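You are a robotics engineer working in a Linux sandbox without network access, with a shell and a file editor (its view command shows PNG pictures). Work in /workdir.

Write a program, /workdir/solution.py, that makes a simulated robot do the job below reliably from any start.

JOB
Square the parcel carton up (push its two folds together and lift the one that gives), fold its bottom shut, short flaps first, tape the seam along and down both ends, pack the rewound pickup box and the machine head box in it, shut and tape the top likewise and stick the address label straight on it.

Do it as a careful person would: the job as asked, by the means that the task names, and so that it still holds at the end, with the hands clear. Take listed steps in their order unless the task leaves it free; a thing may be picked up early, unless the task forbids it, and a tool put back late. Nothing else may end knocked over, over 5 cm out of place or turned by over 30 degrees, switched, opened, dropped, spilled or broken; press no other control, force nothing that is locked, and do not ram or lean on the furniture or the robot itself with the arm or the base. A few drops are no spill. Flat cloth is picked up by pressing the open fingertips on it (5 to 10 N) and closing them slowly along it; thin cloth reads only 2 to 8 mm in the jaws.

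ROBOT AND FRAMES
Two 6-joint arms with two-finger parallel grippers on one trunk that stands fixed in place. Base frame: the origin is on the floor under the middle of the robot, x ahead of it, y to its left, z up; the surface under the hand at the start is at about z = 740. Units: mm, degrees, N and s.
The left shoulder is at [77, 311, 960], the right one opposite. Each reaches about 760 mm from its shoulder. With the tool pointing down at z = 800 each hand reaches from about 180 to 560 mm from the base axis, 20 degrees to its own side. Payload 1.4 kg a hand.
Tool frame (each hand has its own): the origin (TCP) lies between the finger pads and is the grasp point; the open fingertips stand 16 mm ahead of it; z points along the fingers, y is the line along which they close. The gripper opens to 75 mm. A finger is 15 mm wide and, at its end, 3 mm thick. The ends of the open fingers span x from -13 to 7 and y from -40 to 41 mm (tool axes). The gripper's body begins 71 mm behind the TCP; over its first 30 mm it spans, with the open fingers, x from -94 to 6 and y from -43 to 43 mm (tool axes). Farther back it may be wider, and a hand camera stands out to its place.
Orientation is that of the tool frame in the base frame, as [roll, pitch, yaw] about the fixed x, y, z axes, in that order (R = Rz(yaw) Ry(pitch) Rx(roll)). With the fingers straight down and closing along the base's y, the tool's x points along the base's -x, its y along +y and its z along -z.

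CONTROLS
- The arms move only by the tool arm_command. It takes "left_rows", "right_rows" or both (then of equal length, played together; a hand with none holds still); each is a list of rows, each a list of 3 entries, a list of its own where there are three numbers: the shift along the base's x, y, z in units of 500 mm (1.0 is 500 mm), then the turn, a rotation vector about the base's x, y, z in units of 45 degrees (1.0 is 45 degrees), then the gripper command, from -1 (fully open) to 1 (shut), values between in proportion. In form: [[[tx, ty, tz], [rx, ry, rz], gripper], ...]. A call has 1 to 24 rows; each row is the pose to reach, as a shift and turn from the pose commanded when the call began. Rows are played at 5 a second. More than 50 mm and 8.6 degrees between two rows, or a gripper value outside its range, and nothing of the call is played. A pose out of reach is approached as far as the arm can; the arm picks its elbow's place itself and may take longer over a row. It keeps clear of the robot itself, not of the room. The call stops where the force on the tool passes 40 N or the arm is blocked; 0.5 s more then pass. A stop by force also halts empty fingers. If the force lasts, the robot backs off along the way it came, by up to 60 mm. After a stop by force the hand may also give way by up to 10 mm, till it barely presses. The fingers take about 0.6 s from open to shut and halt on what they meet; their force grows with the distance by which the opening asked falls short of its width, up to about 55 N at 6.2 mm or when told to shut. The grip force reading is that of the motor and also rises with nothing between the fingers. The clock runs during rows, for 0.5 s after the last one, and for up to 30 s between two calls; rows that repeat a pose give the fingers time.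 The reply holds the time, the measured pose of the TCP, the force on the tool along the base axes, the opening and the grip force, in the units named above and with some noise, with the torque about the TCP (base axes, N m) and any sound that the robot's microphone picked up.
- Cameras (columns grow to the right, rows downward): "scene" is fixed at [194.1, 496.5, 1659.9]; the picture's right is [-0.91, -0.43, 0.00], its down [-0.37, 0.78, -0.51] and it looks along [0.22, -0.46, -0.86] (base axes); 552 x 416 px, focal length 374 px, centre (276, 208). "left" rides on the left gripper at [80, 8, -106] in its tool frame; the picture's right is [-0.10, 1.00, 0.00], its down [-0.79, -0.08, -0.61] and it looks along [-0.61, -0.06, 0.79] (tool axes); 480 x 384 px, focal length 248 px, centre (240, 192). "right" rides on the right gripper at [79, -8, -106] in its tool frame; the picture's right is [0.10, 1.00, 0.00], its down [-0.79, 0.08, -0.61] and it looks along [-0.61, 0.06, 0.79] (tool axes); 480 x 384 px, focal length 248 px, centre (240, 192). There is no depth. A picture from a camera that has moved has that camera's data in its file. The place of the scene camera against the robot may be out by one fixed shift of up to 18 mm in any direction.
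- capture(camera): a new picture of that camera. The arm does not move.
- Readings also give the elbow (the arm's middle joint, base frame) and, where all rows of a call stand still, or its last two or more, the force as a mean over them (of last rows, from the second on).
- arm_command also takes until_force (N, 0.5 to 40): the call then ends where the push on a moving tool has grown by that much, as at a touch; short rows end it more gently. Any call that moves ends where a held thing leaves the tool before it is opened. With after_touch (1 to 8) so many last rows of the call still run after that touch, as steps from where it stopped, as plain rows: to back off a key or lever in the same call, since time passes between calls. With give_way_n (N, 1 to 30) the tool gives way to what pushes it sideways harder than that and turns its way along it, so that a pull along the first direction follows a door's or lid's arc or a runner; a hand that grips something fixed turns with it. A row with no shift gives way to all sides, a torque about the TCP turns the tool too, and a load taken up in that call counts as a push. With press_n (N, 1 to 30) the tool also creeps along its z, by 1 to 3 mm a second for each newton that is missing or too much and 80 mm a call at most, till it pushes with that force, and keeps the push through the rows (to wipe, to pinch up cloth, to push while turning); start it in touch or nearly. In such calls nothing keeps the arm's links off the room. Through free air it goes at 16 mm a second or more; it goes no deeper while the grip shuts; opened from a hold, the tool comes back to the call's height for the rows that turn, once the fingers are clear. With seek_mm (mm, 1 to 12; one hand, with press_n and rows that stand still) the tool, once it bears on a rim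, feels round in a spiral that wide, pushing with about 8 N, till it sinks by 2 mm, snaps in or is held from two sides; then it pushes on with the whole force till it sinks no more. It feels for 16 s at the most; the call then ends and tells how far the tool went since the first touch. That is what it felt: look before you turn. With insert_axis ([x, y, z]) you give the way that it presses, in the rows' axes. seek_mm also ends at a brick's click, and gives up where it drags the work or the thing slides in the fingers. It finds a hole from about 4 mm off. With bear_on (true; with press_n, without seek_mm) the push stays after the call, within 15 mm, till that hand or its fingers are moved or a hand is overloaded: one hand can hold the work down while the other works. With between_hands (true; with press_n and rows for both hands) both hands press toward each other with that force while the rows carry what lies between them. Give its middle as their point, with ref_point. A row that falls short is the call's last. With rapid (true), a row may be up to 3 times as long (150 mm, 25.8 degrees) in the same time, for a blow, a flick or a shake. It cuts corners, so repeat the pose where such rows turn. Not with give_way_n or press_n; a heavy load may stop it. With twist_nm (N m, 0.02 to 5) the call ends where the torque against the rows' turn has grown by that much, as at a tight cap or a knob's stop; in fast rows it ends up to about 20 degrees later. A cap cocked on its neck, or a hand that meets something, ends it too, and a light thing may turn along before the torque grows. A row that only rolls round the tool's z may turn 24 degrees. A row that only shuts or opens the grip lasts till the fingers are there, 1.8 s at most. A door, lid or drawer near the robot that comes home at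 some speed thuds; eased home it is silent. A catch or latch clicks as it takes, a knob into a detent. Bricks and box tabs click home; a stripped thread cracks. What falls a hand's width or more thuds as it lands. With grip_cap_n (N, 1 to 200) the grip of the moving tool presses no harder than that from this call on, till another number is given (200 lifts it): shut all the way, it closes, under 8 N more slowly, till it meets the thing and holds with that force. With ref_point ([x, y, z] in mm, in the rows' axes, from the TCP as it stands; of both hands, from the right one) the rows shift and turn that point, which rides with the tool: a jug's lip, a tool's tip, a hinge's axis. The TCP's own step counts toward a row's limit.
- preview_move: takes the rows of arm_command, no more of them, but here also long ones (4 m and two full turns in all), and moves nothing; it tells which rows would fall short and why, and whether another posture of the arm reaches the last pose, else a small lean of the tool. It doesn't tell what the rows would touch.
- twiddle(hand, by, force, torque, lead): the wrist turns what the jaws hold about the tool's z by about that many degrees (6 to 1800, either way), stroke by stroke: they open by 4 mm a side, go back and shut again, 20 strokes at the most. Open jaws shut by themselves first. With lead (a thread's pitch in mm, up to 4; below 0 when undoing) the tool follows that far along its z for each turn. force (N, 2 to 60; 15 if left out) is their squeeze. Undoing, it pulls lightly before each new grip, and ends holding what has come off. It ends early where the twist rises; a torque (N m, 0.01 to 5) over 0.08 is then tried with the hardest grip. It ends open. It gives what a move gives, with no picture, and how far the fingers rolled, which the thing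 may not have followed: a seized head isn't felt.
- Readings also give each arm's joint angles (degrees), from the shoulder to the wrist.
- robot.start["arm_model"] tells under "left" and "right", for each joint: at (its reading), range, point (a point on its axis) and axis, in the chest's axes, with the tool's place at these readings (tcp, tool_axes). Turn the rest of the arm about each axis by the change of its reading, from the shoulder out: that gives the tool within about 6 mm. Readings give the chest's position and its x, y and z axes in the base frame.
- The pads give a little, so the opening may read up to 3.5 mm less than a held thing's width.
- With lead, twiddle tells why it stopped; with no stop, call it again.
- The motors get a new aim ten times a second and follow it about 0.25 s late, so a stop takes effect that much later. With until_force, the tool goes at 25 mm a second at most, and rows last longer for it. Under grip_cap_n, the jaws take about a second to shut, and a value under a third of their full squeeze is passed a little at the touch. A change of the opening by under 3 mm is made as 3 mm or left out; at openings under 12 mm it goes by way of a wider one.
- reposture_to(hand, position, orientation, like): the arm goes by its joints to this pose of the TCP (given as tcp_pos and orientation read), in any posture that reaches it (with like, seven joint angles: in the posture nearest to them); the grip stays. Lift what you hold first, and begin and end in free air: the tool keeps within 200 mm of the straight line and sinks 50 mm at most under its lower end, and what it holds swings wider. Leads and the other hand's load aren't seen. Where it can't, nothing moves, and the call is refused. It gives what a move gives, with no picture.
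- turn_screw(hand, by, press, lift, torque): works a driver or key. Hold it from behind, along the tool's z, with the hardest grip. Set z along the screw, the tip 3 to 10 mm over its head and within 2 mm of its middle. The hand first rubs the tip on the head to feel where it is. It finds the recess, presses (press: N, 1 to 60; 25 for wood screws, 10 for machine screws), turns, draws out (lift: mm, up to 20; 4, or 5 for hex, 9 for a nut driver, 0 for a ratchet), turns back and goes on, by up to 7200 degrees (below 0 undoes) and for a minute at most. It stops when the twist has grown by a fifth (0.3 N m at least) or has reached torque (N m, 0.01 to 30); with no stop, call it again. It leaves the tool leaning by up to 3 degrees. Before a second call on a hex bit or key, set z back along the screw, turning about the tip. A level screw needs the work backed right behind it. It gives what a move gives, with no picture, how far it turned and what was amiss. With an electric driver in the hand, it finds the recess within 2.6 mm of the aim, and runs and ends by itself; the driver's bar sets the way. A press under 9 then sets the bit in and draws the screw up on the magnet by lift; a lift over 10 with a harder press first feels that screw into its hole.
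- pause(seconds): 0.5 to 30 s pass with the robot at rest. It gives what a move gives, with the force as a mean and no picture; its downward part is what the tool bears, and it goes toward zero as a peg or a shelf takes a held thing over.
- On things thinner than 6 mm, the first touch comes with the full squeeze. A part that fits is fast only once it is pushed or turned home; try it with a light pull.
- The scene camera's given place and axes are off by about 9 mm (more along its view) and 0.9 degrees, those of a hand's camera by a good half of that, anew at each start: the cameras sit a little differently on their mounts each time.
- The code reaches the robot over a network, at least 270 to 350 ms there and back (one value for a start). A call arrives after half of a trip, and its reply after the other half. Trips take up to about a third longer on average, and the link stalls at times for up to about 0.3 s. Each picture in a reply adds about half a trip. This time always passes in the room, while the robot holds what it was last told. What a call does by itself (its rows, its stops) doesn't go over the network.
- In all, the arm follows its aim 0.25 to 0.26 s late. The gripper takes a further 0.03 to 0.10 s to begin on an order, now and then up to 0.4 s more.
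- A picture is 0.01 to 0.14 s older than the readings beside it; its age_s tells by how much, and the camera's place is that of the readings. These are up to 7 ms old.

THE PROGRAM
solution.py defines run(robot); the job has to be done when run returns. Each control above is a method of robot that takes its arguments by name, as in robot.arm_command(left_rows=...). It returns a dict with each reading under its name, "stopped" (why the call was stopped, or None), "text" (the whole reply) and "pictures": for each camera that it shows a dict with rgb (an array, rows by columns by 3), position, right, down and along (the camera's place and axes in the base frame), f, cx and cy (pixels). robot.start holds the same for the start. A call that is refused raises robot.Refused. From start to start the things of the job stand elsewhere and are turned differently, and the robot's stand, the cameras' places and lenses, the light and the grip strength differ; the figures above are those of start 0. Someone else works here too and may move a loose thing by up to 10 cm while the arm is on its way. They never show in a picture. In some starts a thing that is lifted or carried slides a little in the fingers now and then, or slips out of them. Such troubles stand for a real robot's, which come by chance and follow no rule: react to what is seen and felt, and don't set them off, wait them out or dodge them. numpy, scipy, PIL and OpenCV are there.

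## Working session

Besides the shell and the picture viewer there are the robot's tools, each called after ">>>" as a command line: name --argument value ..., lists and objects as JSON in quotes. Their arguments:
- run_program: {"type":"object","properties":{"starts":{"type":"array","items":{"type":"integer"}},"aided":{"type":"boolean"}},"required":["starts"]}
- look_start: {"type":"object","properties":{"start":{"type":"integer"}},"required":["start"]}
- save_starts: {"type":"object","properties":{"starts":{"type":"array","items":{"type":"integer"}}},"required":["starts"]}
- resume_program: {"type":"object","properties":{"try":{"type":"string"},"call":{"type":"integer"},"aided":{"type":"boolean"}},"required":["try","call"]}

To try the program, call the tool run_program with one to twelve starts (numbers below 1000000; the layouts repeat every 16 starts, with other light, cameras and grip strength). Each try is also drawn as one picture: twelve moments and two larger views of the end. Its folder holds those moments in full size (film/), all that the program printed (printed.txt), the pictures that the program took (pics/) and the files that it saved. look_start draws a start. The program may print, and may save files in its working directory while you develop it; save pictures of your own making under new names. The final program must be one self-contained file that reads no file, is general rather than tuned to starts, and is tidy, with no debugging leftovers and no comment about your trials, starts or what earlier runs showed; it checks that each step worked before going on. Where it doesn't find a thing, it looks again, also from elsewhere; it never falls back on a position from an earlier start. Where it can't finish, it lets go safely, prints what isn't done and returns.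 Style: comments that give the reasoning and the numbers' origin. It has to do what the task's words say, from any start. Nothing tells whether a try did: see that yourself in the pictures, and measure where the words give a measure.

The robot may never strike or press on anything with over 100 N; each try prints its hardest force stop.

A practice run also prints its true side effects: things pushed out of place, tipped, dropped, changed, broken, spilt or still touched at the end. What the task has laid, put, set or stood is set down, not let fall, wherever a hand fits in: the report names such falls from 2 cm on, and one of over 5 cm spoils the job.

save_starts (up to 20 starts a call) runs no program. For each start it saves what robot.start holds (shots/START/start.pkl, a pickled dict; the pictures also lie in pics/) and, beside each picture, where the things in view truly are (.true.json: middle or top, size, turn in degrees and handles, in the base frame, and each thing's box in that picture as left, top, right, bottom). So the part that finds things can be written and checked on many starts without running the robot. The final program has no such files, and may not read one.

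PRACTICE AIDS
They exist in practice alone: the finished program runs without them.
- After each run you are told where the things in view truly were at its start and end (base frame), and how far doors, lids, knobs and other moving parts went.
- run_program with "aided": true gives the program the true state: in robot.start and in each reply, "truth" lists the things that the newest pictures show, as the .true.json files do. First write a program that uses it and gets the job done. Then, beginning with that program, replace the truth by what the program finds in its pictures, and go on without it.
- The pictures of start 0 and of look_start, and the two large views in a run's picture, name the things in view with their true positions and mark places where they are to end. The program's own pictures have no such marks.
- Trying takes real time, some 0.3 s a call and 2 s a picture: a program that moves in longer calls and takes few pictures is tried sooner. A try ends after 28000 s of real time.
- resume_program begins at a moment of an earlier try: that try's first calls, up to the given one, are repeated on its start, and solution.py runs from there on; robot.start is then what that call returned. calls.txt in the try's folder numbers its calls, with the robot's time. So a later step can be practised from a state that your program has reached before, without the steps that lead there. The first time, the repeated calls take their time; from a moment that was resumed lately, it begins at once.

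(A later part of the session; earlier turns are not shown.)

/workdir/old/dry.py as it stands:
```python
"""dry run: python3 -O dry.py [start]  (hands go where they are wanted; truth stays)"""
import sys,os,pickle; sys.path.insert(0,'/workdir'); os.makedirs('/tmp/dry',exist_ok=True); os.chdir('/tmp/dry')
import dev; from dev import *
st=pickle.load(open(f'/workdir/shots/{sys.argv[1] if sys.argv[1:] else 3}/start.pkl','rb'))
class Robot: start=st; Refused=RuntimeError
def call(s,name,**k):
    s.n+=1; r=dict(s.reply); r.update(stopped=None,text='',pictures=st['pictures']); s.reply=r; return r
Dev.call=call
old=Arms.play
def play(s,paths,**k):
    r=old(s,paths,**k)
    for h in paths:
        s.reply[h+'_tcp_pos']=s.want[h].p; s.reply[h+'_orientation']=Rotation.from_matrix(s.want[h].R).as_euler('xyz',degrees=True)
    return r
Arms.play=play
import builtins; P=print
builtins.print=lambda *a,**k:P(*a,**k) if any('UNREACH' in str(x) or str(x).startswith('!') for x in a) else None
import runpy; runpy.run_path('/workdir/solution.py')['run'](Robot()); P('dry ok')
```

```bash
cd /workdir; cat plan.py aided.py dry.py ed.py things.py
```

```text
from eyes import *


# ---------------------------------------------------------------- planning

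class Trouble(Exception):
    """A step didn't work."""


class Moved(Trouble):
    """A thing isn't where it was."""


class Planner(Arms):
    """Chooses among ways of doing a thing by the room that they leave, and travels round what is known."""

    def __init__(self, robot):
        super().__init__(robot)
        self.things = {}  # name: the boxes that it takes up
        self.carries = {h: None for h in HANDS}  # balls round what a hand holds, in its axes
        self.eye = np.array(robot.start['pictures']['scene']['position']) if 'scene' in robot.start['pictures'] else None
        self.setbacks = 0  # troubles since a step last went well

    def room(self, *skip):
        return BODY + [box for name, boxes in self.things.items() if name not in skip for box in boxes]

    def arm(self, hand, *ways):
        """The arm at these ways, or where it is; the robot's own guard wants 40 mm between the hands."""
        return [box for way in ways or [self.want[hand]] for box in grown(arm_boxes(hand, *way[:3]), 12)]

    def rate(self, hand, paths, boxes, touched=(), held=None):
        """The least of joint margin and clearance along each path. Only the fingertips may come
        near the touched boxes, which are given for all ways of a path at once or for each one."""
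        p, R = (np.array([[way[i] for way in path] for path in paths]) for i in (0, 1))
        score = 1.5 * ik(hand, p, R)[1].min(1)
        able = score > 0
        for k, way in enumerate(paths[0]):
            P, radii, _ = arm_balls(hand, p[able, k], R[able, k], way.opening)
            palm = np.r_[hand_points(hand, 0)[0][:, 2] < -30, [True] * 6]
            near = touched[k] if touched and isinstance(touched[0], list) else touched
            gap = np.minimum(clearance(P, radii, boxes, -1e3), clearance(P[:, palm], radii[palm], near) + 4)
            if held is not None:
                load = p[able, k, None] + held[0] @ np.swapaxes(R[able, k], 1, 2)
                gap = np.minimum(gap, clearance(load, held[1], boxes, -1e3))
            score[able] = np.minimum(score[able], gap)
        return score

    def plan(self, hand, path, options, boxes, touched=(), cost=None, held=None, then=()):
        """The option whose path has the most room; beyond 22 mm (15 degrees) only its cost counts."""
        score = self.rate(hand, [path(*option) for option in options], boxes, touched, held)
        merit = (np.minimum(score, 22) + .02 * np.minimum(score, 50) + 3 * np.minimum(score - 4, 0)
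                 - [cost(*option) if cost else 0 for option in options])
        if self.setbacks > 1:  # what has failed twice is tried a little differently
            merit += np.random.default_rng(self.setbacks).normal(0, 1.5, len(options))
        ranked = np.argsort(-merit)[:8]
        best = next((i for i in ranked if self.reaches(hand, path(*options[i]), then)), ranked[0])
        self.planned(hand, path, options[best], score[best])
        return options[best]

    def planned(self, hand, path, option, score):
        if score < -6:
            raise Trouble(f'the {hand} hand finds no room for {path.__name__}')

    def route(self, hand, way, boxes):
        ways = self.want[hand], fill(self.want[hand], way)
        return find_route(hand, *[ik(hand, w.p, w.R)[0] for w in ways], max(w.opening for w in ways), boxes, self.carries[hand])

    def go(self, hand, way):
        """Through free air, round everything that is known."""
        way = fill(self.want[hand], way)
        for _ in range(3):
            route = self.route(hand, way, self.room() + self.arm(OTHER[hand]))
            if route is None:
                break
            route = np.vstack([route[1:-1:2], route[-1:]])
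            if not self.play({hand: [Way(p, R, way.opening, FREE) for p, R in zip(*fk(hand, route))]}):
                if hand in self.adrift:
                    self.set_command(hand, *self.sent[hand])
                return
        raise Trouble(f'the {hand} hand finds no free way')

    def play(self, paths):
        stopped = super().play(paths)
        if stopped and stopped != 'out of reach':
            raise Trouble(stopped)
        return stopped

    def against(self, hand, ways, step=8):
        """Plays ways while the other hand, which holds the carton, takes up their level force."""
        rows, hold = self.line(hand, ways, step, 5), self.want[OTHER[hand]]
        holds = [hold._replace(push=hold.push + wrench(-w.push[:3] * V(1, 1, 0), (w.p - hold.p) * V(1, 1, 0)))
                 for w in rows]
        stopped = self.play({hand: rows, OTHER[hand]: holds})
        self.want[OTHER[hand]] = hold
        return stopped

    def park(self, hand, *points, ways=()):
        """Takes a hand out of the scene camera's sight of these points, and off these ways of the other one."""
        side, now = 1 if hand == 'left' else -1, ik(hand, *self.want[hand][:2])[0]
        rays = np.array([unit(point - self.eye) for point in points])

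        def parking(az, out, up, tilt):
            return [Way(BASE[hand] + heading(side * az) * out + Z * up, tool(side * az, tilt), 75)]

        def cost(*option):
            way = parking(*option)[0]
            P, radii, _ = arm_balls(hand, way.p, way.R, 75)
            gap = np.linalg.norm(np.cross(P[:, None] - self.eye, rays), axis=-1).min(1) - radii
            return np.maximum(40 - gap, 0).sum() / 10 + np.abs(ik(hand, way.p, way.R)[0] - now).max() / 15

        options = [(az, *rest) for az in range(-10, 81, 10) for rest in [(215, 10, 0), (260, 50, 10)]]
        boxes = self.room() + grown(self.arm(OTHER[hand], *ways), 25)
        self.go(hand, parking(*self.plan(hand, parking, options, boxes, cost=cost))[0])
"""dev: the job with logs, checkpoints and recorded pictures; the truth, if given, is only compared"""
import os, pickle, glob, time, json, traceback, re
from job import *
from vs import true_places, true_carton
np.set_printoptions(precision=0, suppress=True, linewidth=220)
def I(v): return '['+' '.join(f'{x:.0f}' for x in v)+']'
class Stop(BaseException): pass
class Shadow(Job):
    said={}; n=0; clock=0; step='survey'; until=None; t0=0
    def __init__(s,robot):
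        s.truth={t['name']:t for t in robot.start.get('truth') or []}; s.seen={}; super().__init__(robot)
    def call(s,name,**k):
        s.n+=1; r=super().call(name,**k); s.clock=r.get('time',s.clock)
        for t in r.get('truth') or []: s.truth[t['name']]=t; s.seen[t['name']]=s.n
        if name=='arm_command':
            x=[l for l in r['text'].split('\n') if not l.startswith(('left_','right_','chest','time','left joints','right joints','stops so far'))]
            if len(x)==1 and set(re.findall(r'\w+',x[0]))=={'heard','rip'}: s.rip=True
            elif x or r['stopped']: s.say(f'  #{s.n} !',' '.join(x)[:200] or r['stopped'])
        if name=='capture':
            cam=k['camera']; d=dict(pic=r['pictures'][cam],cam=cam,tag=s.__dict__.pop('tag','view'),step=s.step,n=s.n,pose={h:s.pose(h) for h in HANDS},reading={h:s.reading(h) for h in HANDS},opening={h:s.opening(h) for h in HANDS},truth=r.get('truth'),
               state=copy.deepcopy({k:v for k,v in s.__dict__.items() if k not in('robot','reply','truth','seen','said')}))
            os.makedirs('rec',exist_ok=True); pickle.dump(d,open(f'rec/{s.n:04d}.pkl','wb'))
        return r
    def say(s,*a):
        with open('log.txt','a') as f: print(*a,file=f)
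    def brief(s):
        T=s.truth; t=T.get('parcel carton',{})
        a=' '.join(f"{n[14]}{n.split()[3][0].upper()}={x['now']:.0f}" for n,x in sorted(T.items()) if n.startswith('parcel carton ') and 'now' in x and not n.endswith(('back wall','right wall')) and abs(x['now'])>2.5)
        i=T.get('parcel carton inside',{})
        a+=' RIP'*s.__dict__.pop('rip',False)
        return f"{a} in{I(i.get('top',[]))} y{i.get('yaw',0):.0f} t{t.get('tilt',0):.0f}"
    def note(s,tag,*more):
        word=tag.split()[0]; fresh=word in s.shots and s.truth
        for c in s.shots.get(word,()) if fresh else (): s.tag=tag; s.call('capture',camera=c)
        s.say(f"#{s.n} t{s.reply['time']:.0f} {tag}",*[I(m) if isinstance(m,np.ndarray) else m for m in more],*[f"{h[0]}:e{I(s.error(h)[0])}F{I(s.exerted(h))}o{s.opening(h):.0f}" for h in HANDS if s.want[h] is not s.said.get(h) and tag!='roll'],'| '+s.brief() if fresh else 'RIP'*s.__dict__.pop('rip',False)); s.said=dict(s.want)
    shots={k:('scene',) for k in('flattened','latched','folded','shut','hanging','lifted','laid','over','peeled','released','pinned')}
    def planned(s,hand,path,option,score):
        if path.__name__!='parking' or score<8: s.say('   plan',hand,path.__name__,tuple(x if isinstance(x,str) else int(x) for x in option if not isinstance(x,Pose)),round(score))
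        super().planned(hand,path,option,score)
    def sighted(s,name,f):
        T={n:t for n,t in s.truth.items() if s.seen.get(n,0)>s.n-4}; e=''
        try:
            if name in('laid','label'):
                L=s.truth['address label']; e='err'+I(V(*(f.values[:2]-L['centre'][:2]),wrap(f.values[2]-L['yaw'],90)))+f" z{L['foot_top_z']} askew {wrap(L['yaw']-s.truth['parcel carton']['yaw'],90):.0f}"
            elif name=='tape':
                g=s.truth['red tape gun']; c=np.array(g['centre'],float); d=np.array(g['handles'][0])-c; H=s.held_gun(); G=exp(np.degrees(cross(unit(H.R@V(-89,-17,0)),unit(d))))@H.R
                t=true_carton(s.truth,s.carton); e='true %.0f'%((c+G@V(142,-51.5,0)-H.p-V(*(t[:2]-s.carton.c[:2]),0))@H.R[:,2])
            else:
                t=true_carton(T,s.postures()[0][0]) if name=='carton' and s.fix is not None else true_places(T)[name]
                e=f.values-t; e[2]=wrap(e[2],180); e='err'+I(e if name!='carton' or f.values[4:].any() and abs(f.values[4:]).max()>1 else e[:4])
        except Exception: pass
        if s.fix is not None or not sure(f,20): s.say(f"   see #{s.n} {name} {len(f.views)}v {I(f.values)} {e} o{f.outline:.2f} i{f.inside:.2f} s{f.seen:.2f}"+(f" e{f.error[:2].max():.0f}" if f.error[:2].max()>3 else ''))
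    def begin(s,step):
        s.step=step[0].__name__+''.join(' '+a.split()[0] for a in step[1:] if isinstance(a,str))+str(s.taped+1)
        d=dict(s.__dict__); d.pop('robot'); d['reply']={k:v for k,v in s.reply.items() if k!='pictures'}; d['next']=(step[0].__name__,*step[1:])
        pickle.dump(d,open(f"ck_{s.step.replace(' ','_')}_{s.n}_t{s.clock:.2f}.pkl",'wb'))
        s.say(f"== {s.step} call {s.n} t{s.reply['time']:.0f} real {time.time()-s.t0:.0f} |",s.brief())
        if s.step==s.until: raise Stop
    def lay_label(s,hand,hold,goal):
        if int(os.getcwd().split('start')[-1]) in (117,123,126,120): hold=Pose(Rz(7)@hold.p,Rz(7)@hold.R); s.say('   (label hold spoiled by 7)')
        super().lay_label(hand,hold,goal)
    def troubled(s,t):
        tb=[f'{x.name}:{x.lineno}' for x in traceback.extract_tb(t.__traceback__)[1:] if x.name not in('play','move','move_both')]
        s.say('  TROUBLE',str(t)[:110],'@',' '.join(tb))
def main(robot,cls=Shadow,**attrs):
    resumed=robot.start.get('time',1)>=.01; b=cls.__new__(cls) if resumed else cls(robot); first=None
    if resumed:
        k=os.getcwd().split('_')[-1]; T=robot.start['time']; f=min(sorted(glob.glob(f"/workdir/runs/*_{k}/ck_*.pkl"),key=os.path.getmtime)[::-1],key=lambda f:round(abs(float(f.split('_t')[-1][:-4])-T),2))
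        Job.__init__(b,robot); ck=pickle.load(open(f,'rb')); ck.setdefault('checked',ck['taped']); b.__dict__.update(ck); b.robot=robot; b.until=None; first=(getattr(b,b.next[0]),*b.next[1:]); b.say('resumed',f)
    b.__dict__.update(attrs); b.t0=time.time()
    try:
        if not resumed:
            b.survey(); b.choose_spot(); b.say('spot',I(b.spot),'edge',round(b.edge))
            try:
                P=true_places(b.truth); b.say('survey err',*[f"{n.split()[0]}{I(V(*(b.whereabouts(n).p[:2]-P[n][:2]),wrap(azimuth(b.whereabouts(n).R[:,0])-P[n][2],180)))}" for n in P if n not in('board','leaflet')])
            except Exception: pass
        b.work(first); b.say('DONE t',b.reply['time'],b.brief()); print('done')
    except Stop: pass
    except Exception as e:
        b.say('FAILED',traceback.format_exc()[-500:] if not isinstance(e,Trouble) else e); print('failed in',b.step)
    b.say('bias',*[np.round(b.bias[h][:9],1).tolist() for h in HANDS])
    return b
"""dev: runs steps from a checkpoint on an ideal robot with ideal sight (planning only)"""
import pickle,glob,sys,time,traceback
import vs
from job import *
np.set_printoptions(precision=0, suppress=True, linewidth=220)
def I(v): return '['+' '.join(f'{x:.0f}' for x in v)+']'
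class R:
    class Refused(Exception): pass
    start={'pictures':{}}
class Dry(Job):
    quiet=False
    def __init__(s,f):
        ck=pickle.load(open(f,'rb')) if isinstance(f,str) else f
        s.robot=R; s.defaults(); s.__dict__.update(ck); s.bias={h:np.zeros(15) for h in HANDS}; s.log=[]; s.width=dict.fromkeys(HANDS); s.floor=None; s.rowsn=0
    def defaults(s):
        r=type('r',(),{'start':{'pictures':{},**{h+'_orientation':[180,0,180] for h in HANDS},**{h+'_tcp_pos':[300,300*(1 if h=='left' else -1),970] for h in HANDS}}})
        s.__dict__.update(Job(r).__dict__); s.robot=R
    def say(s,*a):
        s.log.append(' '.join(map(str,a)))
        if not s.quiet: print(*a)
    def pose(s,h):
        p=s.want[h].p.copy()
        if s.floor is not None and s.held[h]: p[2]=max(p[2],s.floor)
        return p,s.want[h].R
    reading=pose
    def opening(s,h): return s.width[h] if s.want[h].opening<(s.width[h] or 0) else s.want[h].opening
    def play(s,paths):
        for h,rows in paths.items():
            for w in rows:
                s.want[h]=w=fill(s.want[h],w); s.rowsn+=1
                m=ik(h,w.p,w.R)[1]
                if m<0: s.say('   !! margin',h,round(m,1)); break
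    def reaches(s,*a,**k): return True
    def look_at(s,*a,**k): return 0
    def find(s,name,hands=HANDS,reach=130):
        middle = middle_of(name, s.whereabouts(name))
        for hand in hands: s.park(hand, middle, *[middle + V(x, y, 50) for x in (-90, 90) for y in (-110, 110)])
        s.allow_for_carton(); s.lost.discard(name)
    def grip_on_box(s,h,n,hold): return hold
    def take_box(s,hand,name,grip): s.width[hand]=GOODS[name][1]; super().take_box(hand,name,grip)
    def take_gun(s,grip): s.width['right']=22; super().take_gun(grip)
    def put_box(s,hand,course,*a):
        s.floor=within(course[-1],s.hold).p[2]; super().put_box(hand,course,*a); s.floor=None; s.width[hand]=None
    def note(s,*a): pass
    def begin(s,step): s.say('==',step[0].__name__,*[a for a in step[1:] if isinstance(a,(str,int))])
    def troubled(s,t): s.say('  TROUBLE',t,' '.join(f'{x.name}:{x.lineno}' for x in traceback.extract_tb(t.__traceback__)[1:]))
    def planned(s,hand,path,option,score):
        if path.__name__!='parking' or score<8: s.say('   plan',hand,path.__name__,tuple(x if isinstance(x,str) else int(x) for x in option if not isinstance(x,Pose)),round(score))
        super().planned(hand,path,option,score)
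def ck(run,name,i=0):
    return sorted(glob.glob(f'/workdir/runs/{run}/ck_{name}*.pkl'),key=lambda f:float(f.split('_t')[-1][:-4]))[i]
def sub(f,a,b,n=1):
    s=open(f).read(); assert s.count(a)>=1, (f,a[:70]); assert n==0 or s.count(a)==n,(f,s.count(a),a[:70]); open(f,'w').write(s.replace(a,b))
def between(f,a,b,new):
    s=open(f).read(); i=s.index(a); j=s.index(b,i+1) if b else len(s); open(f,'w').write(s[:i]+new+s[j:])
from core import *


# ---------------------------------------------------------------- the things

# Carton: half the distances between the walls' middle planes, half the walls' height, a flap.
HALF = V(111.75, 76.75, 50.5)
FLAP, CARD = 76.0, 3.5
SIDES = {'left': X, 'right': -X, 'near': Y, 'far': -Y}
# From the walls' middle down to the table: on the open flaps, and on the shut bottom.
ON_FLAPS, ON_BOTTOM = HALF[2] + FLAP, HALF[2] + CARD
ON_BOARD, ON_PARCEL = TABLE + 12, TABLE + 2 * ON_BOTTOM


class Carton(namedtuple('Carton', 'c R foot skew')):
    """Middle of the walls and axes: x along the seam to the left, z out of the end being worked on.
    Skew is the sine of the angle by which the walls are out of square."""

    def at(self, x, y, z):
        return self.c + self.R @ V(x + y * self.skew, y, z)

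    def top(self, x, y, z=0):
        return self.at(x, y, ON_BOTTOM - 1 + z)

    def flap(self, side, angle):
        """Middle of the hinge and axes: y out of the outer face, z up the flap. 90 degrees is shut."""
        n = SIDES[side]
        hinge = n * HALF + Z * (HALF[2] - 4 * abs(n[0]))  # the short flaps fold under the long ones
        up, out = Z * cos(angle) - n * sin(angle), n * cos(angle) + Z * sin(angle)
        return self.at(*hinge), self.R @ np.array([cross(out, up), out, up]).T

    def flap_box(self, side, angle):
        hinge, F = self.flap(side, angle)
        return Box(hinge + F[:, 2] * FLAP / 2, F, (144 if SIDES[side][0] else 214, 12, FLAP))

    def walls(self):
        return [Box(self.at(*(n * (HALF + 4) + Z * (HALF[2] - self.foot) / 2)), self.R,
                    V(227, 157, HALF[2] + self.foot) * (1 - abs(n)) + 12 * abs(n)) for n in SIDES.values()]

    def block(self, flaps=FLAP):
        height = self.foot + HALF[2] + flaps
        return Box(self.at(0, 0, height / 2 - self.foot), self.R, (227 + 157 * abs(self.skew), 157, height))

    def pinch(self, side, angle, along, skew, sign, opening=0):
        """A grip on a long flap's faces, 20 mm from its edge."""
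        hinge, F = self.flap(side, angle)
        z = self.R[:, 0] * sin(skew) - F[:, 2] * cos(skew)
        return Way(hinge + F[:, 2] * (FLAP - 20) + self.R[:, 0] * along, frame(z, sign * cross(F[:, 1], z)),
                   opening, FREE)


def tipped(edge, az, tilt, foot, skew):
    """The carton on its way from lying (0) to standing (90), about the edge that it rolls over."""
    R = exp(heading(az) * (tilt - 90)) @ Rz(az)
    return Carton(edge - Carton(0, R, foot, skew).at(0, HALF[1] + CARD / 2, -foot), R, foot, skew)


def tube(flat, angle):
    """What the carton takes up as it lies on its front wall (x to the right), its side walls at this angle."""
    shift, height = 150 * cos(angle), 150 * sin(angle) + 7
    return [Box(flat.p + flat.R @ V(shift / 2, 0, height / 2), flat.R, (227 + abs(shift), 2 * ON_FLAPS, height))]


# The gun's frame lies in its roller: x from the handle to the nose, y toward the roll, z along the axle.
GUN_PARTS = [((-107, 60, 0), (110, 110, 58)), ((-30, 12, 0), (84, 50, 58)), ((-231, 34.5, 0), (128, 22, 32))]
GUN_BALLS = np.array([(-285, 34.5, 0, 20), (-250, 34.5, 0, 20), (-107, 60, 0, 58), (-50, 15, 0, 32), (0, 0, 0, 28)])
GUN_WEIGHT, GUN_MIDDLE, ROLLER = 4.4, V(-115, 50, 0), 11.0
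BOX_WEIGHT = 2.0
GOODS = {'rewound pickup box': V(110, 52, 40), 'machine head box': V(125, 50, 35)}
LABEL = V(114, 76, 0)

Pose = namedtuple('Pose', 'p R')


def within(frame_, inner):
    return Pose(frame_.p + frame_.R @ inner.p, frame_.R @ inner.R)


def inverse(pose):
    return Pose(-pose.p @ pose.R, pose.R.T)


def gun_boxes(gun):
    return [Box(gun.p + gun.R @ V(*c), gun.R, size) for c, size in GUN_PARTS]


def box_of(name, top):
    return Box(top.p - top.R[:, 2] * GOODS[name][2] / 2, top.R, GOODS[name])


def grown(boxes, by):
    return [Box(b.c, b.R, np.add(b.size, 2 * by)) for b in boxes]


def grid(*axes):
    return list(itertools.product(*axes))
```

```bash
cd /workdir; cat watch.py
```

```text
from plan import *


# ---------------------------------------------------------------- finding the things

# How a thing is looked for: its model, the turns that are tried, and the height of its plainest outline.
Looks = namedtuple('Looks', 'model turns z')
LOOKS = {'carton': Looks(flat_faces, range(-150, -29, 6), TABLE + 7),
         'leaflet': Looks(leaflet_faces, range(-16, 17, 4), TABLE + 130),
         'feeder': Looks(feeder_faces, range(0, 360, 10), TABLE + 87),
         **{name: Looks(functools.partial(lying_box_faces, name, ON_BOARD + size[2]), range(0, 180, 10), ON_BOARD + size[2])
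            for name, size in GOODS.items()},
         'board': Looks(board_faces, (), ON_BOARD),
         'gun': Looks(gun_faces, range(0, 360, 10), TABLE + 50),
         'label': Looks(functools.partial(label_faces, ON_PARCEL), range(0, 180, 10), ON_PARCEL)}
AT_START = [name for name in LOOKS if name != 'label']
LOOSE = 40, 40, 15

# Likely sizes of an arm's lasting errors: its six joints, its place, and its camera's shift and turn on the mount.
BIASES = V(.5, .5, .5, 2.2, 2.2, 2.2, 6, 6, 2, 3, 3, 5, .3, .3, .3)
PLAY = np.diag(V(2, 2, 2, .6, .6, .6) ** 2)  # what those leave unexplained in one picture
SCENE_DOUBT = np.diag(V(10, 10, 10, .6, .6, .6) ** 2)


def sure(found, mm=12, seen=.3):
    return (found.inside > .5 and found.outline > .4 and found.inside + found.outline > 1.15 and found.seen > seen
            and found.error[:2].max() < mm and found.error[2] < 6)


def middle_of(name, pose):
    return pose.p - pose.R[:, 0] * 150 * (name == 'gun')


def camera_errors(hand, p, R, camera):
    """How the place and the turn of a hand's camera change with each of the arm's biases."""
    J = jacobian(hand, ik(hand, p, R)[0])
    joints = np.vstack([np.radians(J[:3] * 1000 + np.cross(J[3:].T, camera - p).T), J[3:]])
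    return np.c_[joints, np.eye(6, 3), block_diag(R, R)]


def table_edge(views):
    """Where the green begins, going out from the robot."""
    xs, steps = np.arange(120., 500, 2), 0
    for view in views:
        pixels = view.project(np.dstack([*np.meshgrid(xs, np.arange(-600., 300, 8)), np.full((113, len(xs)), TABLE)]))
        green, seen = (view.read(image, pixels) for image in (view.like('table'), view.open))
        steps += ((green[:, 8:] - green[:, :-8]) * seen[:, 8:] * seen[:, :-8]).sum(0)
    return xs[np.argmax(np.convolve(steps, np.ones(5), 'same'))] + 6


def clutter(views, known, edge, around):
    """Boxes round whatever else lies on the table near a point: what no view shows as green."""
    xs, ys = np.arange(edge + 20, 760, 5), np.arange(around[1] - 420, around[1] + 60, 5)
    points = np.dstack([*np.meshgrid(xs, ys), np.full((len(ys), len(xs)), TABLE + 10)])
    green = other = 0
    for view in views:
        for box in grown(known, 12):
            view.hide(corners_of(box))
        seen, like = (view.read(image, view.project(points)) for image in (view.open, view.like('table')))
        green, other = green + seen * like, other + seen * (1 - like)
    odd = cv2.morphologyEx(np.uint8((other > .5) & (green < .3)), cv2.MORPH_OPEN, np.ones((5, 5)))
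    tiles = [points[i:i + 24, j:j + 24][odd[i:i + 24, j:j + 24] > 0] for i in range(0, len(ys), 24) for j in range(0, len(xs), 24)]
    return [Box((tile.min(0) + tile.max(0)) / 2, np.eye(3), np.ptp(tile, axis=0) + (10, 10, 60)) for tile in tiles if len(tile) > 8]


class Watcher(Planner):
    def __init__(self, robot):
        super().__init__(robot)
        self.green, self.fix = {}, None  # each camera's shade of the table; the scene camera's error
        self.landmarks = {}  # name: faces, of the things that haven't been touched since they were seen
        self.knowledge = {hand: np.diag(BIASES ** -2) for hand in HANDS}  # inverse covariance of the biases
        self.goods, self.carton, self.flaps = {}, None, dict.fromkeys(SIDES, 0)
        self.packed, self.taped, self.label_on, self.lost = [], 0, None, set()
        self.creased, self.upright = set(), ON_FLAPS  # short flaps that were felt to fold; how the carton stands if it does

    def view(self, camera, hands=HANDS):
        """A new picture, without what these hands hide."""
        picture = self.call('capture', camera=camera)['pictures'][camera]
        if camera != 'scene':
            A = camera_errors(camera, *self.reading(camera), picture['position'])
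            view = View(picture, A @ self.bias[camera], A @ np.linalg.solve(self.knowledge[camera], A.T) + PLAY, self.green.get(camera))
            view.hand, view.errors = camera, A
        elif self.fix is None:
            view = View(picture, np.zeros(6), SCENE_DOUBT)
        else:
            view = View(picture, self.fix, SCENE_DOUBT / 900, self.green[camera])
        self.green[camera] = view.green
        for box in BODY * (camera == 'scene'):
            view.hide(corners_of(box))
        for hand in hands:
            p, R = self.pose(hand)
            hide_arm(view, hand, p, R, self.opening(hand), hand == camera)
            if self.carries[hand] and hand != camera:
                view.hide(p + self.carries[hand][0] @ R.T, 20)
        return view

    def learn(self, views):
        """The readings are off mostly by a fixed angle in each joint. Every fitted picture of a hand's
        camera tells more about these, as a measurement does in a Kalman filter."""
        for view in views:
            if view.hand and (view.fix - view.usual) @ view.trust @ (view.fix - view.usual) < 40:
                after, A, hand = np.linalg.inv(view.doubt), view.errors, view.hand
                told = after - view.trust
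                blur = A.T @ np.linalg.inv(np.eye(6) + told @ PLAY)
                self.knowledge[hand] = self.knowledge[hand] + blur @ told @ A
                surprise = after @ view.fix - view.trust @ view.usual - told @ A @ self.bias[hand]
                self.bias[hand] = self.bias[hand] + np.linalg.solve(self.knowledge[hand], blur @ surprise)

    def glance(self, hand, target, distance=350, bearing=0, dip=80):
        """A picture that looks down by about this dip, with the target over the shut fingers."""
        side = 1 if hand == 'left' else -1
        place, axes = V(80, 8 * side, -106), frame(V(-.61, -.06 * side, .79), V(-.1 * side, 1, 0)) @ exp(X * 16)
        ahead = azimuth(target - BASE[hand])

        def viewing(az, slope, far, roll):
            along = heading(ahead + az) * cos(slope) - Z * sin(slope)
            R = frame(along, heading(ahead + az - 90)) @ Rz(roll) @ axes.T
            return [Way(target - along * far - R @ place, R, 0)]

        options = grid({bearing, bearing * .75, bearing * .5}, range(80, 29, -10), (distance, distance - 40), range(0, 360, 15))
        option = self.plan(hand, viewing, options, self.room() + self.arm(OTHER[hand]),
                           cost=lambda az, slope, far, roll: abs(az - bearing) / 8 + abs(dip - slope) / 4 + (distance - far) / 20)
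        self.go(hand, viewing(*option)[0])
        self.grip(hand, 0)  # the picture is older than the readings, so the arm must have come to rest
        return self.view(hand)

    def scenery(self, name=None):
        """What is known to be in the pictures besides this thing."""
        faces = [face for other, faces in self.landmarks.items() if other != name for face in faces]
        if name == 'carton' and self.packed and self.taped < 2:
            faces += prism(Pose(self.carton.at(0, 0, -HALF[2]), self.carton.R), oblong(-80, 80, -62, 62), 0, 44, '', 'goods')
        if name == 'label' or name in self.goods and self.in_carton(self.goods[name].p):
            faces += carton_faces(self.carton, self.flaps.values())
        return faces

    def in_carton(self, point):
        return bool(self.carton) and (abs((point - self.carton.c) @ self.carton.R)[:2] < HALF[:2]).all()

    def resting(self, name, x, y):
        """The height of a box's top at this place: on the board, in the carton or on the table."""
        point = V(x, y, TABLE + 6)
        on_board = box_distance(point, self.things['board'][0]) < 0
        return (ON_BOARD if on_board else TABLE + 2 * CARD * self.in_carton(point)) + GOODS[name][2]

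    def survey(self):
        """Finds the things in the scene camera's picture, and then from close by. The hands' cameras
        are where they are read to within 5 mm, so all pictures together also set the scene camera right."""
        for hand in HANDS:
            self.park(hand, *[V(x, y, TABLE + 20) for x in (300, 450, 600) for y in range(-550, 400, 100)])
        views, places = [self.view('scene')], {}
        self.search(views, places)
        wanted = [('left', 'carton'), ('left', 'feeder'), ('right', 'carton'), ('right', 'gun')]
        for turn in range(11):
            missing = [('right' if name in ('carton', 'gun', 'leaflet') else 'left', name) for name in AT_START if name not in places]
            if turn >= len(wanted) and not missing:
                break
            hand, name = wanted[turn] if turn < len(wanted) else missing[turn % len(missing)]
            target = self.expected(name, places)[0]
            if name == 'feeder':
                target = np.mean([self.expected(other, places)[0] for other in ('feeder', 'feeder', *GOODS)], 0)
            self.make_room(hand, target)
            views.append(self.glance(hand, target + Z * 20, 380, (0, 35, -35)[turn // 4 % 3]))
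            self.search(views, places)
        else:
            raise Trouble('not found: ' + ', '.join(name for _, name in missing))
        self.fix = views[0].fix
        self.learn(views)
        known = [box for name, boxes in self.things.items() for box in boxes]
        self.things['clutter'] = clutter(views, known, self.edge, self.gun.p)
        del self.landmarks['carton']

    def make_room(self, hand, point):
        """Parks the other hand if it is near."""
        if np.linalg.norm((self.want[OTHER[hand]].p - point)[:2]) < 380:
            self.park(OTHER[hand], point)

    def expected(self, name, places):
        """Where a thing is or is likely to be, and how far from there to look. The carton lies
        before the robot with the leaflet behind it, the gun to its right and the board to its left."""
        if name in places:
            return middle_of(name, placed(*places[name][:2], TABLE, places[name][2])), 40
        if name == 'carton' or 'carton' not in places:
            return V(470, -150, TABLE), 330
        flat = V(*places['carton'][:2], TABLE)
        if name in ('leaflet', 'gun'):
            return flat + (X * 270 if name == 'leaflet' else -Y * 310), 300
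        if name == 'feeder' or 'feeder' not in places:
            return flat + V(40, 400, 0), 300
        return V(*places['feeder'][:2], TABLE) - heading(places['feeder'][2]) * (67 if name == 'board' else 150), 120

    def search(self, views, places):
        """Looks in the newest view for what is still missing, and fits everything to all views."""
        view = views[-1]
        if len(views) > 1 and places:
            view.align(self.scenery())
            fit([view], lambda _: [], [0], [1], scenery=self.scenery())
        for name in AT_START:
            model, turns, z = LOOKS[name]
            if name == 'board':
                if name not in places and 'feeder' in places:
                    places[name] = V(*self.expected(name, places)[0][:2], places['feeder'][2])
            elif name not in places or name in (*GOODS, 'gun'):
                middle, reach = self.expected(name, {other: place for other, place in places.items() if other != name})
                found = seek([view], model, grid(turns), z, middle, reach, LOOSE, self.scenery(name))
                self.sighted(name, found)
                if sure(found, 20):
                    places[name], self.landmarks[name] = found.values, model(*found.values)
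                    view.correct(found.views[0].fix)
        if not places:
            return

        def everything(edge, *values):
            return table_faces(edge) + [face for k, name in enumerate(places) for face in LOOKS[name].model(*values[3 * k:3 * k + 3])]

        start = [table_edge(views), *np.concatenate(list(places.values()))]
        self.edge, *values = fit(views, everything, start, [40, *LOOSE * len(places)], reaches=(6, 4, 3, 2, 2), trust=2).values
        self.landmarks['table'] = table_faces(self.edge)
        for name, place in zip(places, np.reshape(values, (-1, 3))):
            places[name] = place
            self.put(name, *place)

    def sighted(self, name, found):
        pass

    def put(self, name, x, y, yaw):
        """Takes note of where a thing has been seen."""
        model, _, top = LOOKS[name]
        if name in GOODS:
            top = top if self.fix is None else self.resting(name, x, y)
            model, self.goods[name] = functools.partial(lying_box_faces, name, top), placed(x, y, top, yaw)
            self.things[name] = [box_of(name, self.goods[name])]
        elif name == 'carton':
            self.lay_flat(x, y, yaw, 2)
        elif name == 'gun':
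            self.gun = placed(x, y, TABLE + 29, yaw)
            self.things[name] = gun_boxes(self.gun)
        elif name == 'feeder':
            self.label = placed(x, y, top, yaw)
            self.things[name] = [Box(self.label.p + self.label.R @ V(26, 0, -38), self.label.R, (118, 120, 75))]
        elif name == 'label':
            self.label_on = placed(x, y, top, yaw)
        elif name == 'board':
            self.things[name] = [Box(V(x, y, TABLE + 6), Rz(yaw), (320, 200, 12))]
        else:
            self.things[name] = [Box(V(x, y, top), frame(Rz(yaw) @ V(152, 0, 262), heading(yaw - 90)), (422, 40, 305))]
        self.landmarks[name] = model(x, y, yaw)

    def lay_flat(self, x, y, yaw, angle):
        self.flat, self.angle = Pose(V(x, y, TABLE) - heading(yaw) * HALF[1] * cos(angle), Rz(yaw)), angle
        self.carton, self.things['carton'] = None, tube(self.flat, angle)

    # ------------------------------------------------------------ following the things

    def fit_carton(self, views, reach, carton, flaps):
        """Looks for the carton round where it is thought to be. Its values are its place and turn,
        the angle between its walls and those of its flaps."""
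        def model(x, y, az, angle, *flaps):
            return carton_faces(posed(carton, x, y, az, angle), flaps)

        (x, y, z), angle, standing = carton.c, np.degrees(np.arccos(carton.skew)), carton.R[2, 2] > .5
        limp, open_ = carton.foot == ON_FLAPS and not standing, standing and min(flaps) < 80
        angles = (angle, 2.2, 25, 45, 65, 87) if limp and reach > 50 else (angle,)
        guesses = grid(azimuth(carton.R[:, 0]) + np.arange(-(reach // 18), reach // 18 + 1) * 6, angles, *zip(flaps))
        spread, scenery = (*LOOSE, 12 if limp else 3, *[7 if open_ else 1] * 4), self.scenery('carton')
        found = seek(views, model, guesses, z, V(x, y, 0), reach, spread, scenery)
        if not open_ or reach < 50:
            return found

        # A flap may stand far from where it was bent to. Seen edgewise it fits nearly anywhere, so that has to show clearly.
        values = found.values
        for k, side in enumerate(SIDES, 4):
            tried = [values] + [np.where(np.arange(8) == k, angle, values) for angle in range(60 if side in self.creased else -72, 93, 4)]
            values = max(tried, key=lambda other: sum(view.evidence(model(*other), side) for view in found.views)
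                         - min(abs(other[k] - flaps[k - 4]) / 6, 4))
        return fit(found.views, model, values, spread, None, scenery, (4, 3, 2, 2))

    def postures(self):
        """The carton and its flaps as they should be, and then as they would be if the last step has gone wrong."""
        if self.carton is None:
            middle = self.flat.p + self.flat.R[:, 0] * HALF[1] * cos(self.angle)
            return [(lying(*middle[:2], azimuth(-self.flat.R[:, 0]), self.angle, ON_FLAPS), (0, 0, 0, 0))]
        carton, az = self.carton, azimuth(self.carton.R[:, 0])
        own = carton, [self.flaps[side] for side in SIDES]
        if self.taped > 1 or self.packed:
            return [own]
        if carton.R[2, 2] > .5:
            return [own, (lying(*carton.c[:2], az, 90, ON_BOTTOM if self.taped else ON_FLAPS), (0, 0, 0, 0))]
        standing = Carton(V(*carton.c[:2], TABLE + self.upright), Rz(az), self.upright, 0.)
        return [own, (standing, [90 * (self.taped and self.upright == ON_FLAPS)] * 4)]

    def locate(self, name, views, reach, any_posture=False):
        """Looks for a thing round where it is thought to be. Returns the fit, how far off that is,
        and the function that takes it for true."""
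        pose = self.whereabouts(name)
        if name == 'carton':
            fits = []
            for carton, flaps in self.postures()[:None if any_posture else 1]:
                if not fits or fits[0][0].outline < .7:
                    fits.append((self.fit_carton(views, reach, carton, flaps), carton))
            found, carton = max(fits, key=lambda pair: merit(pair[0]))
            accept = functools.partial(self.put_carton, carton, *found.values)
        else:
            def box(x, y, yaw):
                return lying_box_faces(name, self.resting(name, x, y), x, y, yaw)

            model, turns, z = LOOKS[name]._replace(model=box, z=pose.p[2]) if name in GOODS else LOOKS[name]
            turns = azimuth(pose.R[:, 0]) + (V(-8, 0, 8) if reach < 50 else np.arange(-1, 1, 2 / len(turns)) * len(turns) * 5)
            found = seek(views, model, grid(turns), z, pose.p, reach, LOOSE, self.scenery(name))
            accept = functools.partial(self.put, name, *found.values)
        x, y, yaw = found.values[:3]
        shift = middle_of(name, placed(x, y, pose.p[2], yaw)) - middle_of(name, pose)
        self.sighted(name, found)
        return found, np.linalg.norm([*shift[:2], 2 * wrap(yaw - azimuth(pose.R[:, 0]))]), accept

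    def put_carton(self, carton, x, y, az, angle, *flaps):
        standing = carton.R[2, 2] > .5
        self.carton, self.flaps = posed(carton, x, y, az, angle), dict(zip(SIDES, np.multiply(flaps, standing)))
        self.flaps.update({side: max(self.flaps[side], 60) for side in self.creased if standing})
        if angle < 77 and carton.foot == ON_FLAPS and not standing:
            self.lay_flat(x, y, az + 180, angle if angle > 15 else 2)

    def look_at(self, name, *hands):
        """Looks at a thing from where the hands are. Returns how far it is from where it was thought to be."""
        views = [self.view(camera) for camera in ('scene', *hands)]
        sightings = [self.locate(name, views, 30)]
        near, off, _ = sightings[0]
        if near.seen < .15:
            return 0
        if off > 12 or near.outline < .55 or not sure(near, 25, 0):
            sightings.append(self.locate(name, views, 130))
        for found, off, accept in sorted(sightings, key=lambda seen: -merit(seen[0])):
            if sure(found, 25, .15):
                accept()
                self.learn(found.views)
                return off
        if near.inside < .3:
            self.lost.add(name)
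            raise Trouble(f'the {name} is not seen')
        return 0

    def confirm(self, name, *hands):
        """Someone may move a thing while the arm is on its way, so it is looked at just before it is touched."""
        if self.look_at(name, *hands) > 25:
            self.allow_for_carton()
            raise Moved(f'the {name} has been moved')

    def whereabouts(self, name):
        if name == 'carton':
            return Pose(*self.postures()[0][0][:2])
        return {'gun': self.gun, 'feeder': self.label, 'label': self.label_on, **self.goods}[name]

    def find(self, name, hands=HANDS, reach=130):
        """Finds a thing anew with these hands out of the way; where the scene camera won't do, with theirs."""
        middle = middle_of(name, self.whereabouts(name))
        for hand in hands:
            self.park(hand, middle, *[middle + V(x, y, 50) for x in (-90, 90) for y in (-110, 110)])
        views = [self.view('scene')]
        for bearing in 0, 0, 40, -40, None:
            found, _, accept = self.locate(name, views, reach, True)
            # A flap that seems to have moved is looked at from a second side.
            odd = len(views) < 2 and name == 'carton' and abs(found.values[4:] - self.postures()[0][1])[2:].max() > 10
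            if sure(found, 12 if name == 'gun' else 4) and (found.outline > .55 or len(views) > 2) and not odd:
                accept()
                self.allow_for_carton()
                self.lost.discard(name)
                return self.learn(found.views)
            if bearing is not None:
                hand = sorted(hands, key=lambda hand: np.linalg.norm(middle - BASE[hand]))[(len(views) - 1) % len(hands)]
                if OTHER[hand] in hands:
                    self.make_room(hand, middle)
                views = [*views[:1], *views[1:][-2:], self.glance(hand, middle, 380, bearing)]
        raise Trouble(f'the {name} is not found')

    def allow_for_carton(self):
        if self.carton:
            self.things['carton'] = grown([self.carton.block(CARD if min(self.flaps.values()) > 80 else FLAP)], 5)

    def strip_contrast(self, hand):
        """How clearly the tape stands out from the card beside it, at the worst of some places along
        this hand's half of the seam and down to 30 mm on its end. Glare pales it, so any change counts."""
        carton, end = self.carton, 1 if hand == 'left' else -1
        target, faces = carton.top(end * 80, 0), carton_faces(self.carton, self.flaps.values())
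        view = self.glance(hand, target, 270, wrap(azimuth(-end * carton.R[:, 0]) - azimuth(target - BASE[hand])), 40)
        view.align(faces)
        fit([view], lambda _: faces, [0], [1], reaches=(11, 7, 5, 4, 3, 2, 2))
        stations = [(x, 0) for x in (0, 35, 70, 100)] + [(HALF[0] + 2, z) for z in (-12, -21, -30)]
        middle, beside = (np.median(view.read(view.tones, view.project(np.array(
            [[carton.top(end * x, y, z) for y in ys] for x, z in stations]))), 1) for ys in (range(-8, 9, 2), (-58, -50, -42, 42, 50, 58)))
        self.note('strip', 100 * np.linalg.norm((middle - beside)[:, :2], axis=1), 100 * (middle - beside)[:, 1], 100 * (middle - beside)[:, 2])
        return np.linalg.norm(middle - beside, axis=1).min()

    def grip_on_box(self, hand, name, hold):
        """Where the hand is on the box that it carries, which may have slid or turned between the pads."""
        def slid(*values):
            return Pose(hold.p + values[:3], exp(values[3:]) @ hold.R)

        def model(*values):
            return box_faces(name, within(Pose(*self.pose(hand)), inverse(slid(*values))), 'paper')

        view, usual = self.view(hand, [hand]), np.zeros(6)
        starts = sorted(grid((-8, 0, 8), (0,), range(-6, 19, 6), (0,), range(-24, 25, 8), (0,)),
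                        key=lambda values: -view.judge(model(*values))[3])
        found = max((fit([copy.copy(view)], model, start, (6, 2, 6, 5, 8, 3), usual, reaches=(11, 11, 7, 5, 4, 3, 2, 2))
                     for start in [usual, *starts[:2]]), key=merit)
        self.sighted('hold', found)
        return slid(*found.values) if sure(found, 6) else hold

    def see_laid_label(self, goal):
        """Where the label is that a hand has brought down for this goal."""
        turns = grid(azimuth(goal.R[:, 0]) + np.arange(-16, 17, 8))
        found = seek([self.view('scene')], held_label_faces, turns, ON_PARCEL, goal.p, 40, LOOSE, self.scenery('label'))
        self.sighted('laid', found)
        if found.seen > .4 and found.inside < .3:
            raise Trouble('the label has not come along')
        return placed(*found.values[:2], goal.p[2], found.values[2]) if sure(found, 5, .4) else goal

    def tape_aside(self, gun):
        """How far the tape, which runs from the roll to the roller as a band 50 mm wide, is seen beside
        where it would be on this gun. The left camera is set by the carton, so the result is too."""
        view, faces = self.view('left', ['left']), carton_faces(self.carton, self.flaps.values())
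        view.align(faces)
        found = fit([view], lambda _: faces, [0], [1], reaches=(11, 7, 5, 4, 3, 2, 2))
        x, z = np.meshgrid(np.arange(-110., 0, 3), np.arange(-66., 67), indexing='ij')
        points = gun.p + np.dstack([x, np.interp(x, (-110, -60, 0), (6, 8, -5)), z]) @ gun.R.T
        rows = (points[..., 2] > self.carton.top(0, 0, 6)[2]).all(1)
        profile = view.read(view.like('orange'), view.project(points))[rows].mean(0)
        score = np.convolve(profile, np.repeat((-1, 1, -1), (8, 50, 8)), 'same') / 50
        self.sighted('tape', found._replace(values=V(score.argmax() - 66, score.max() * 100)))
        return gun.R[:, 2] * (score.argmax() - 66) if score.max() > .3 and found.outline > .5 else None
```

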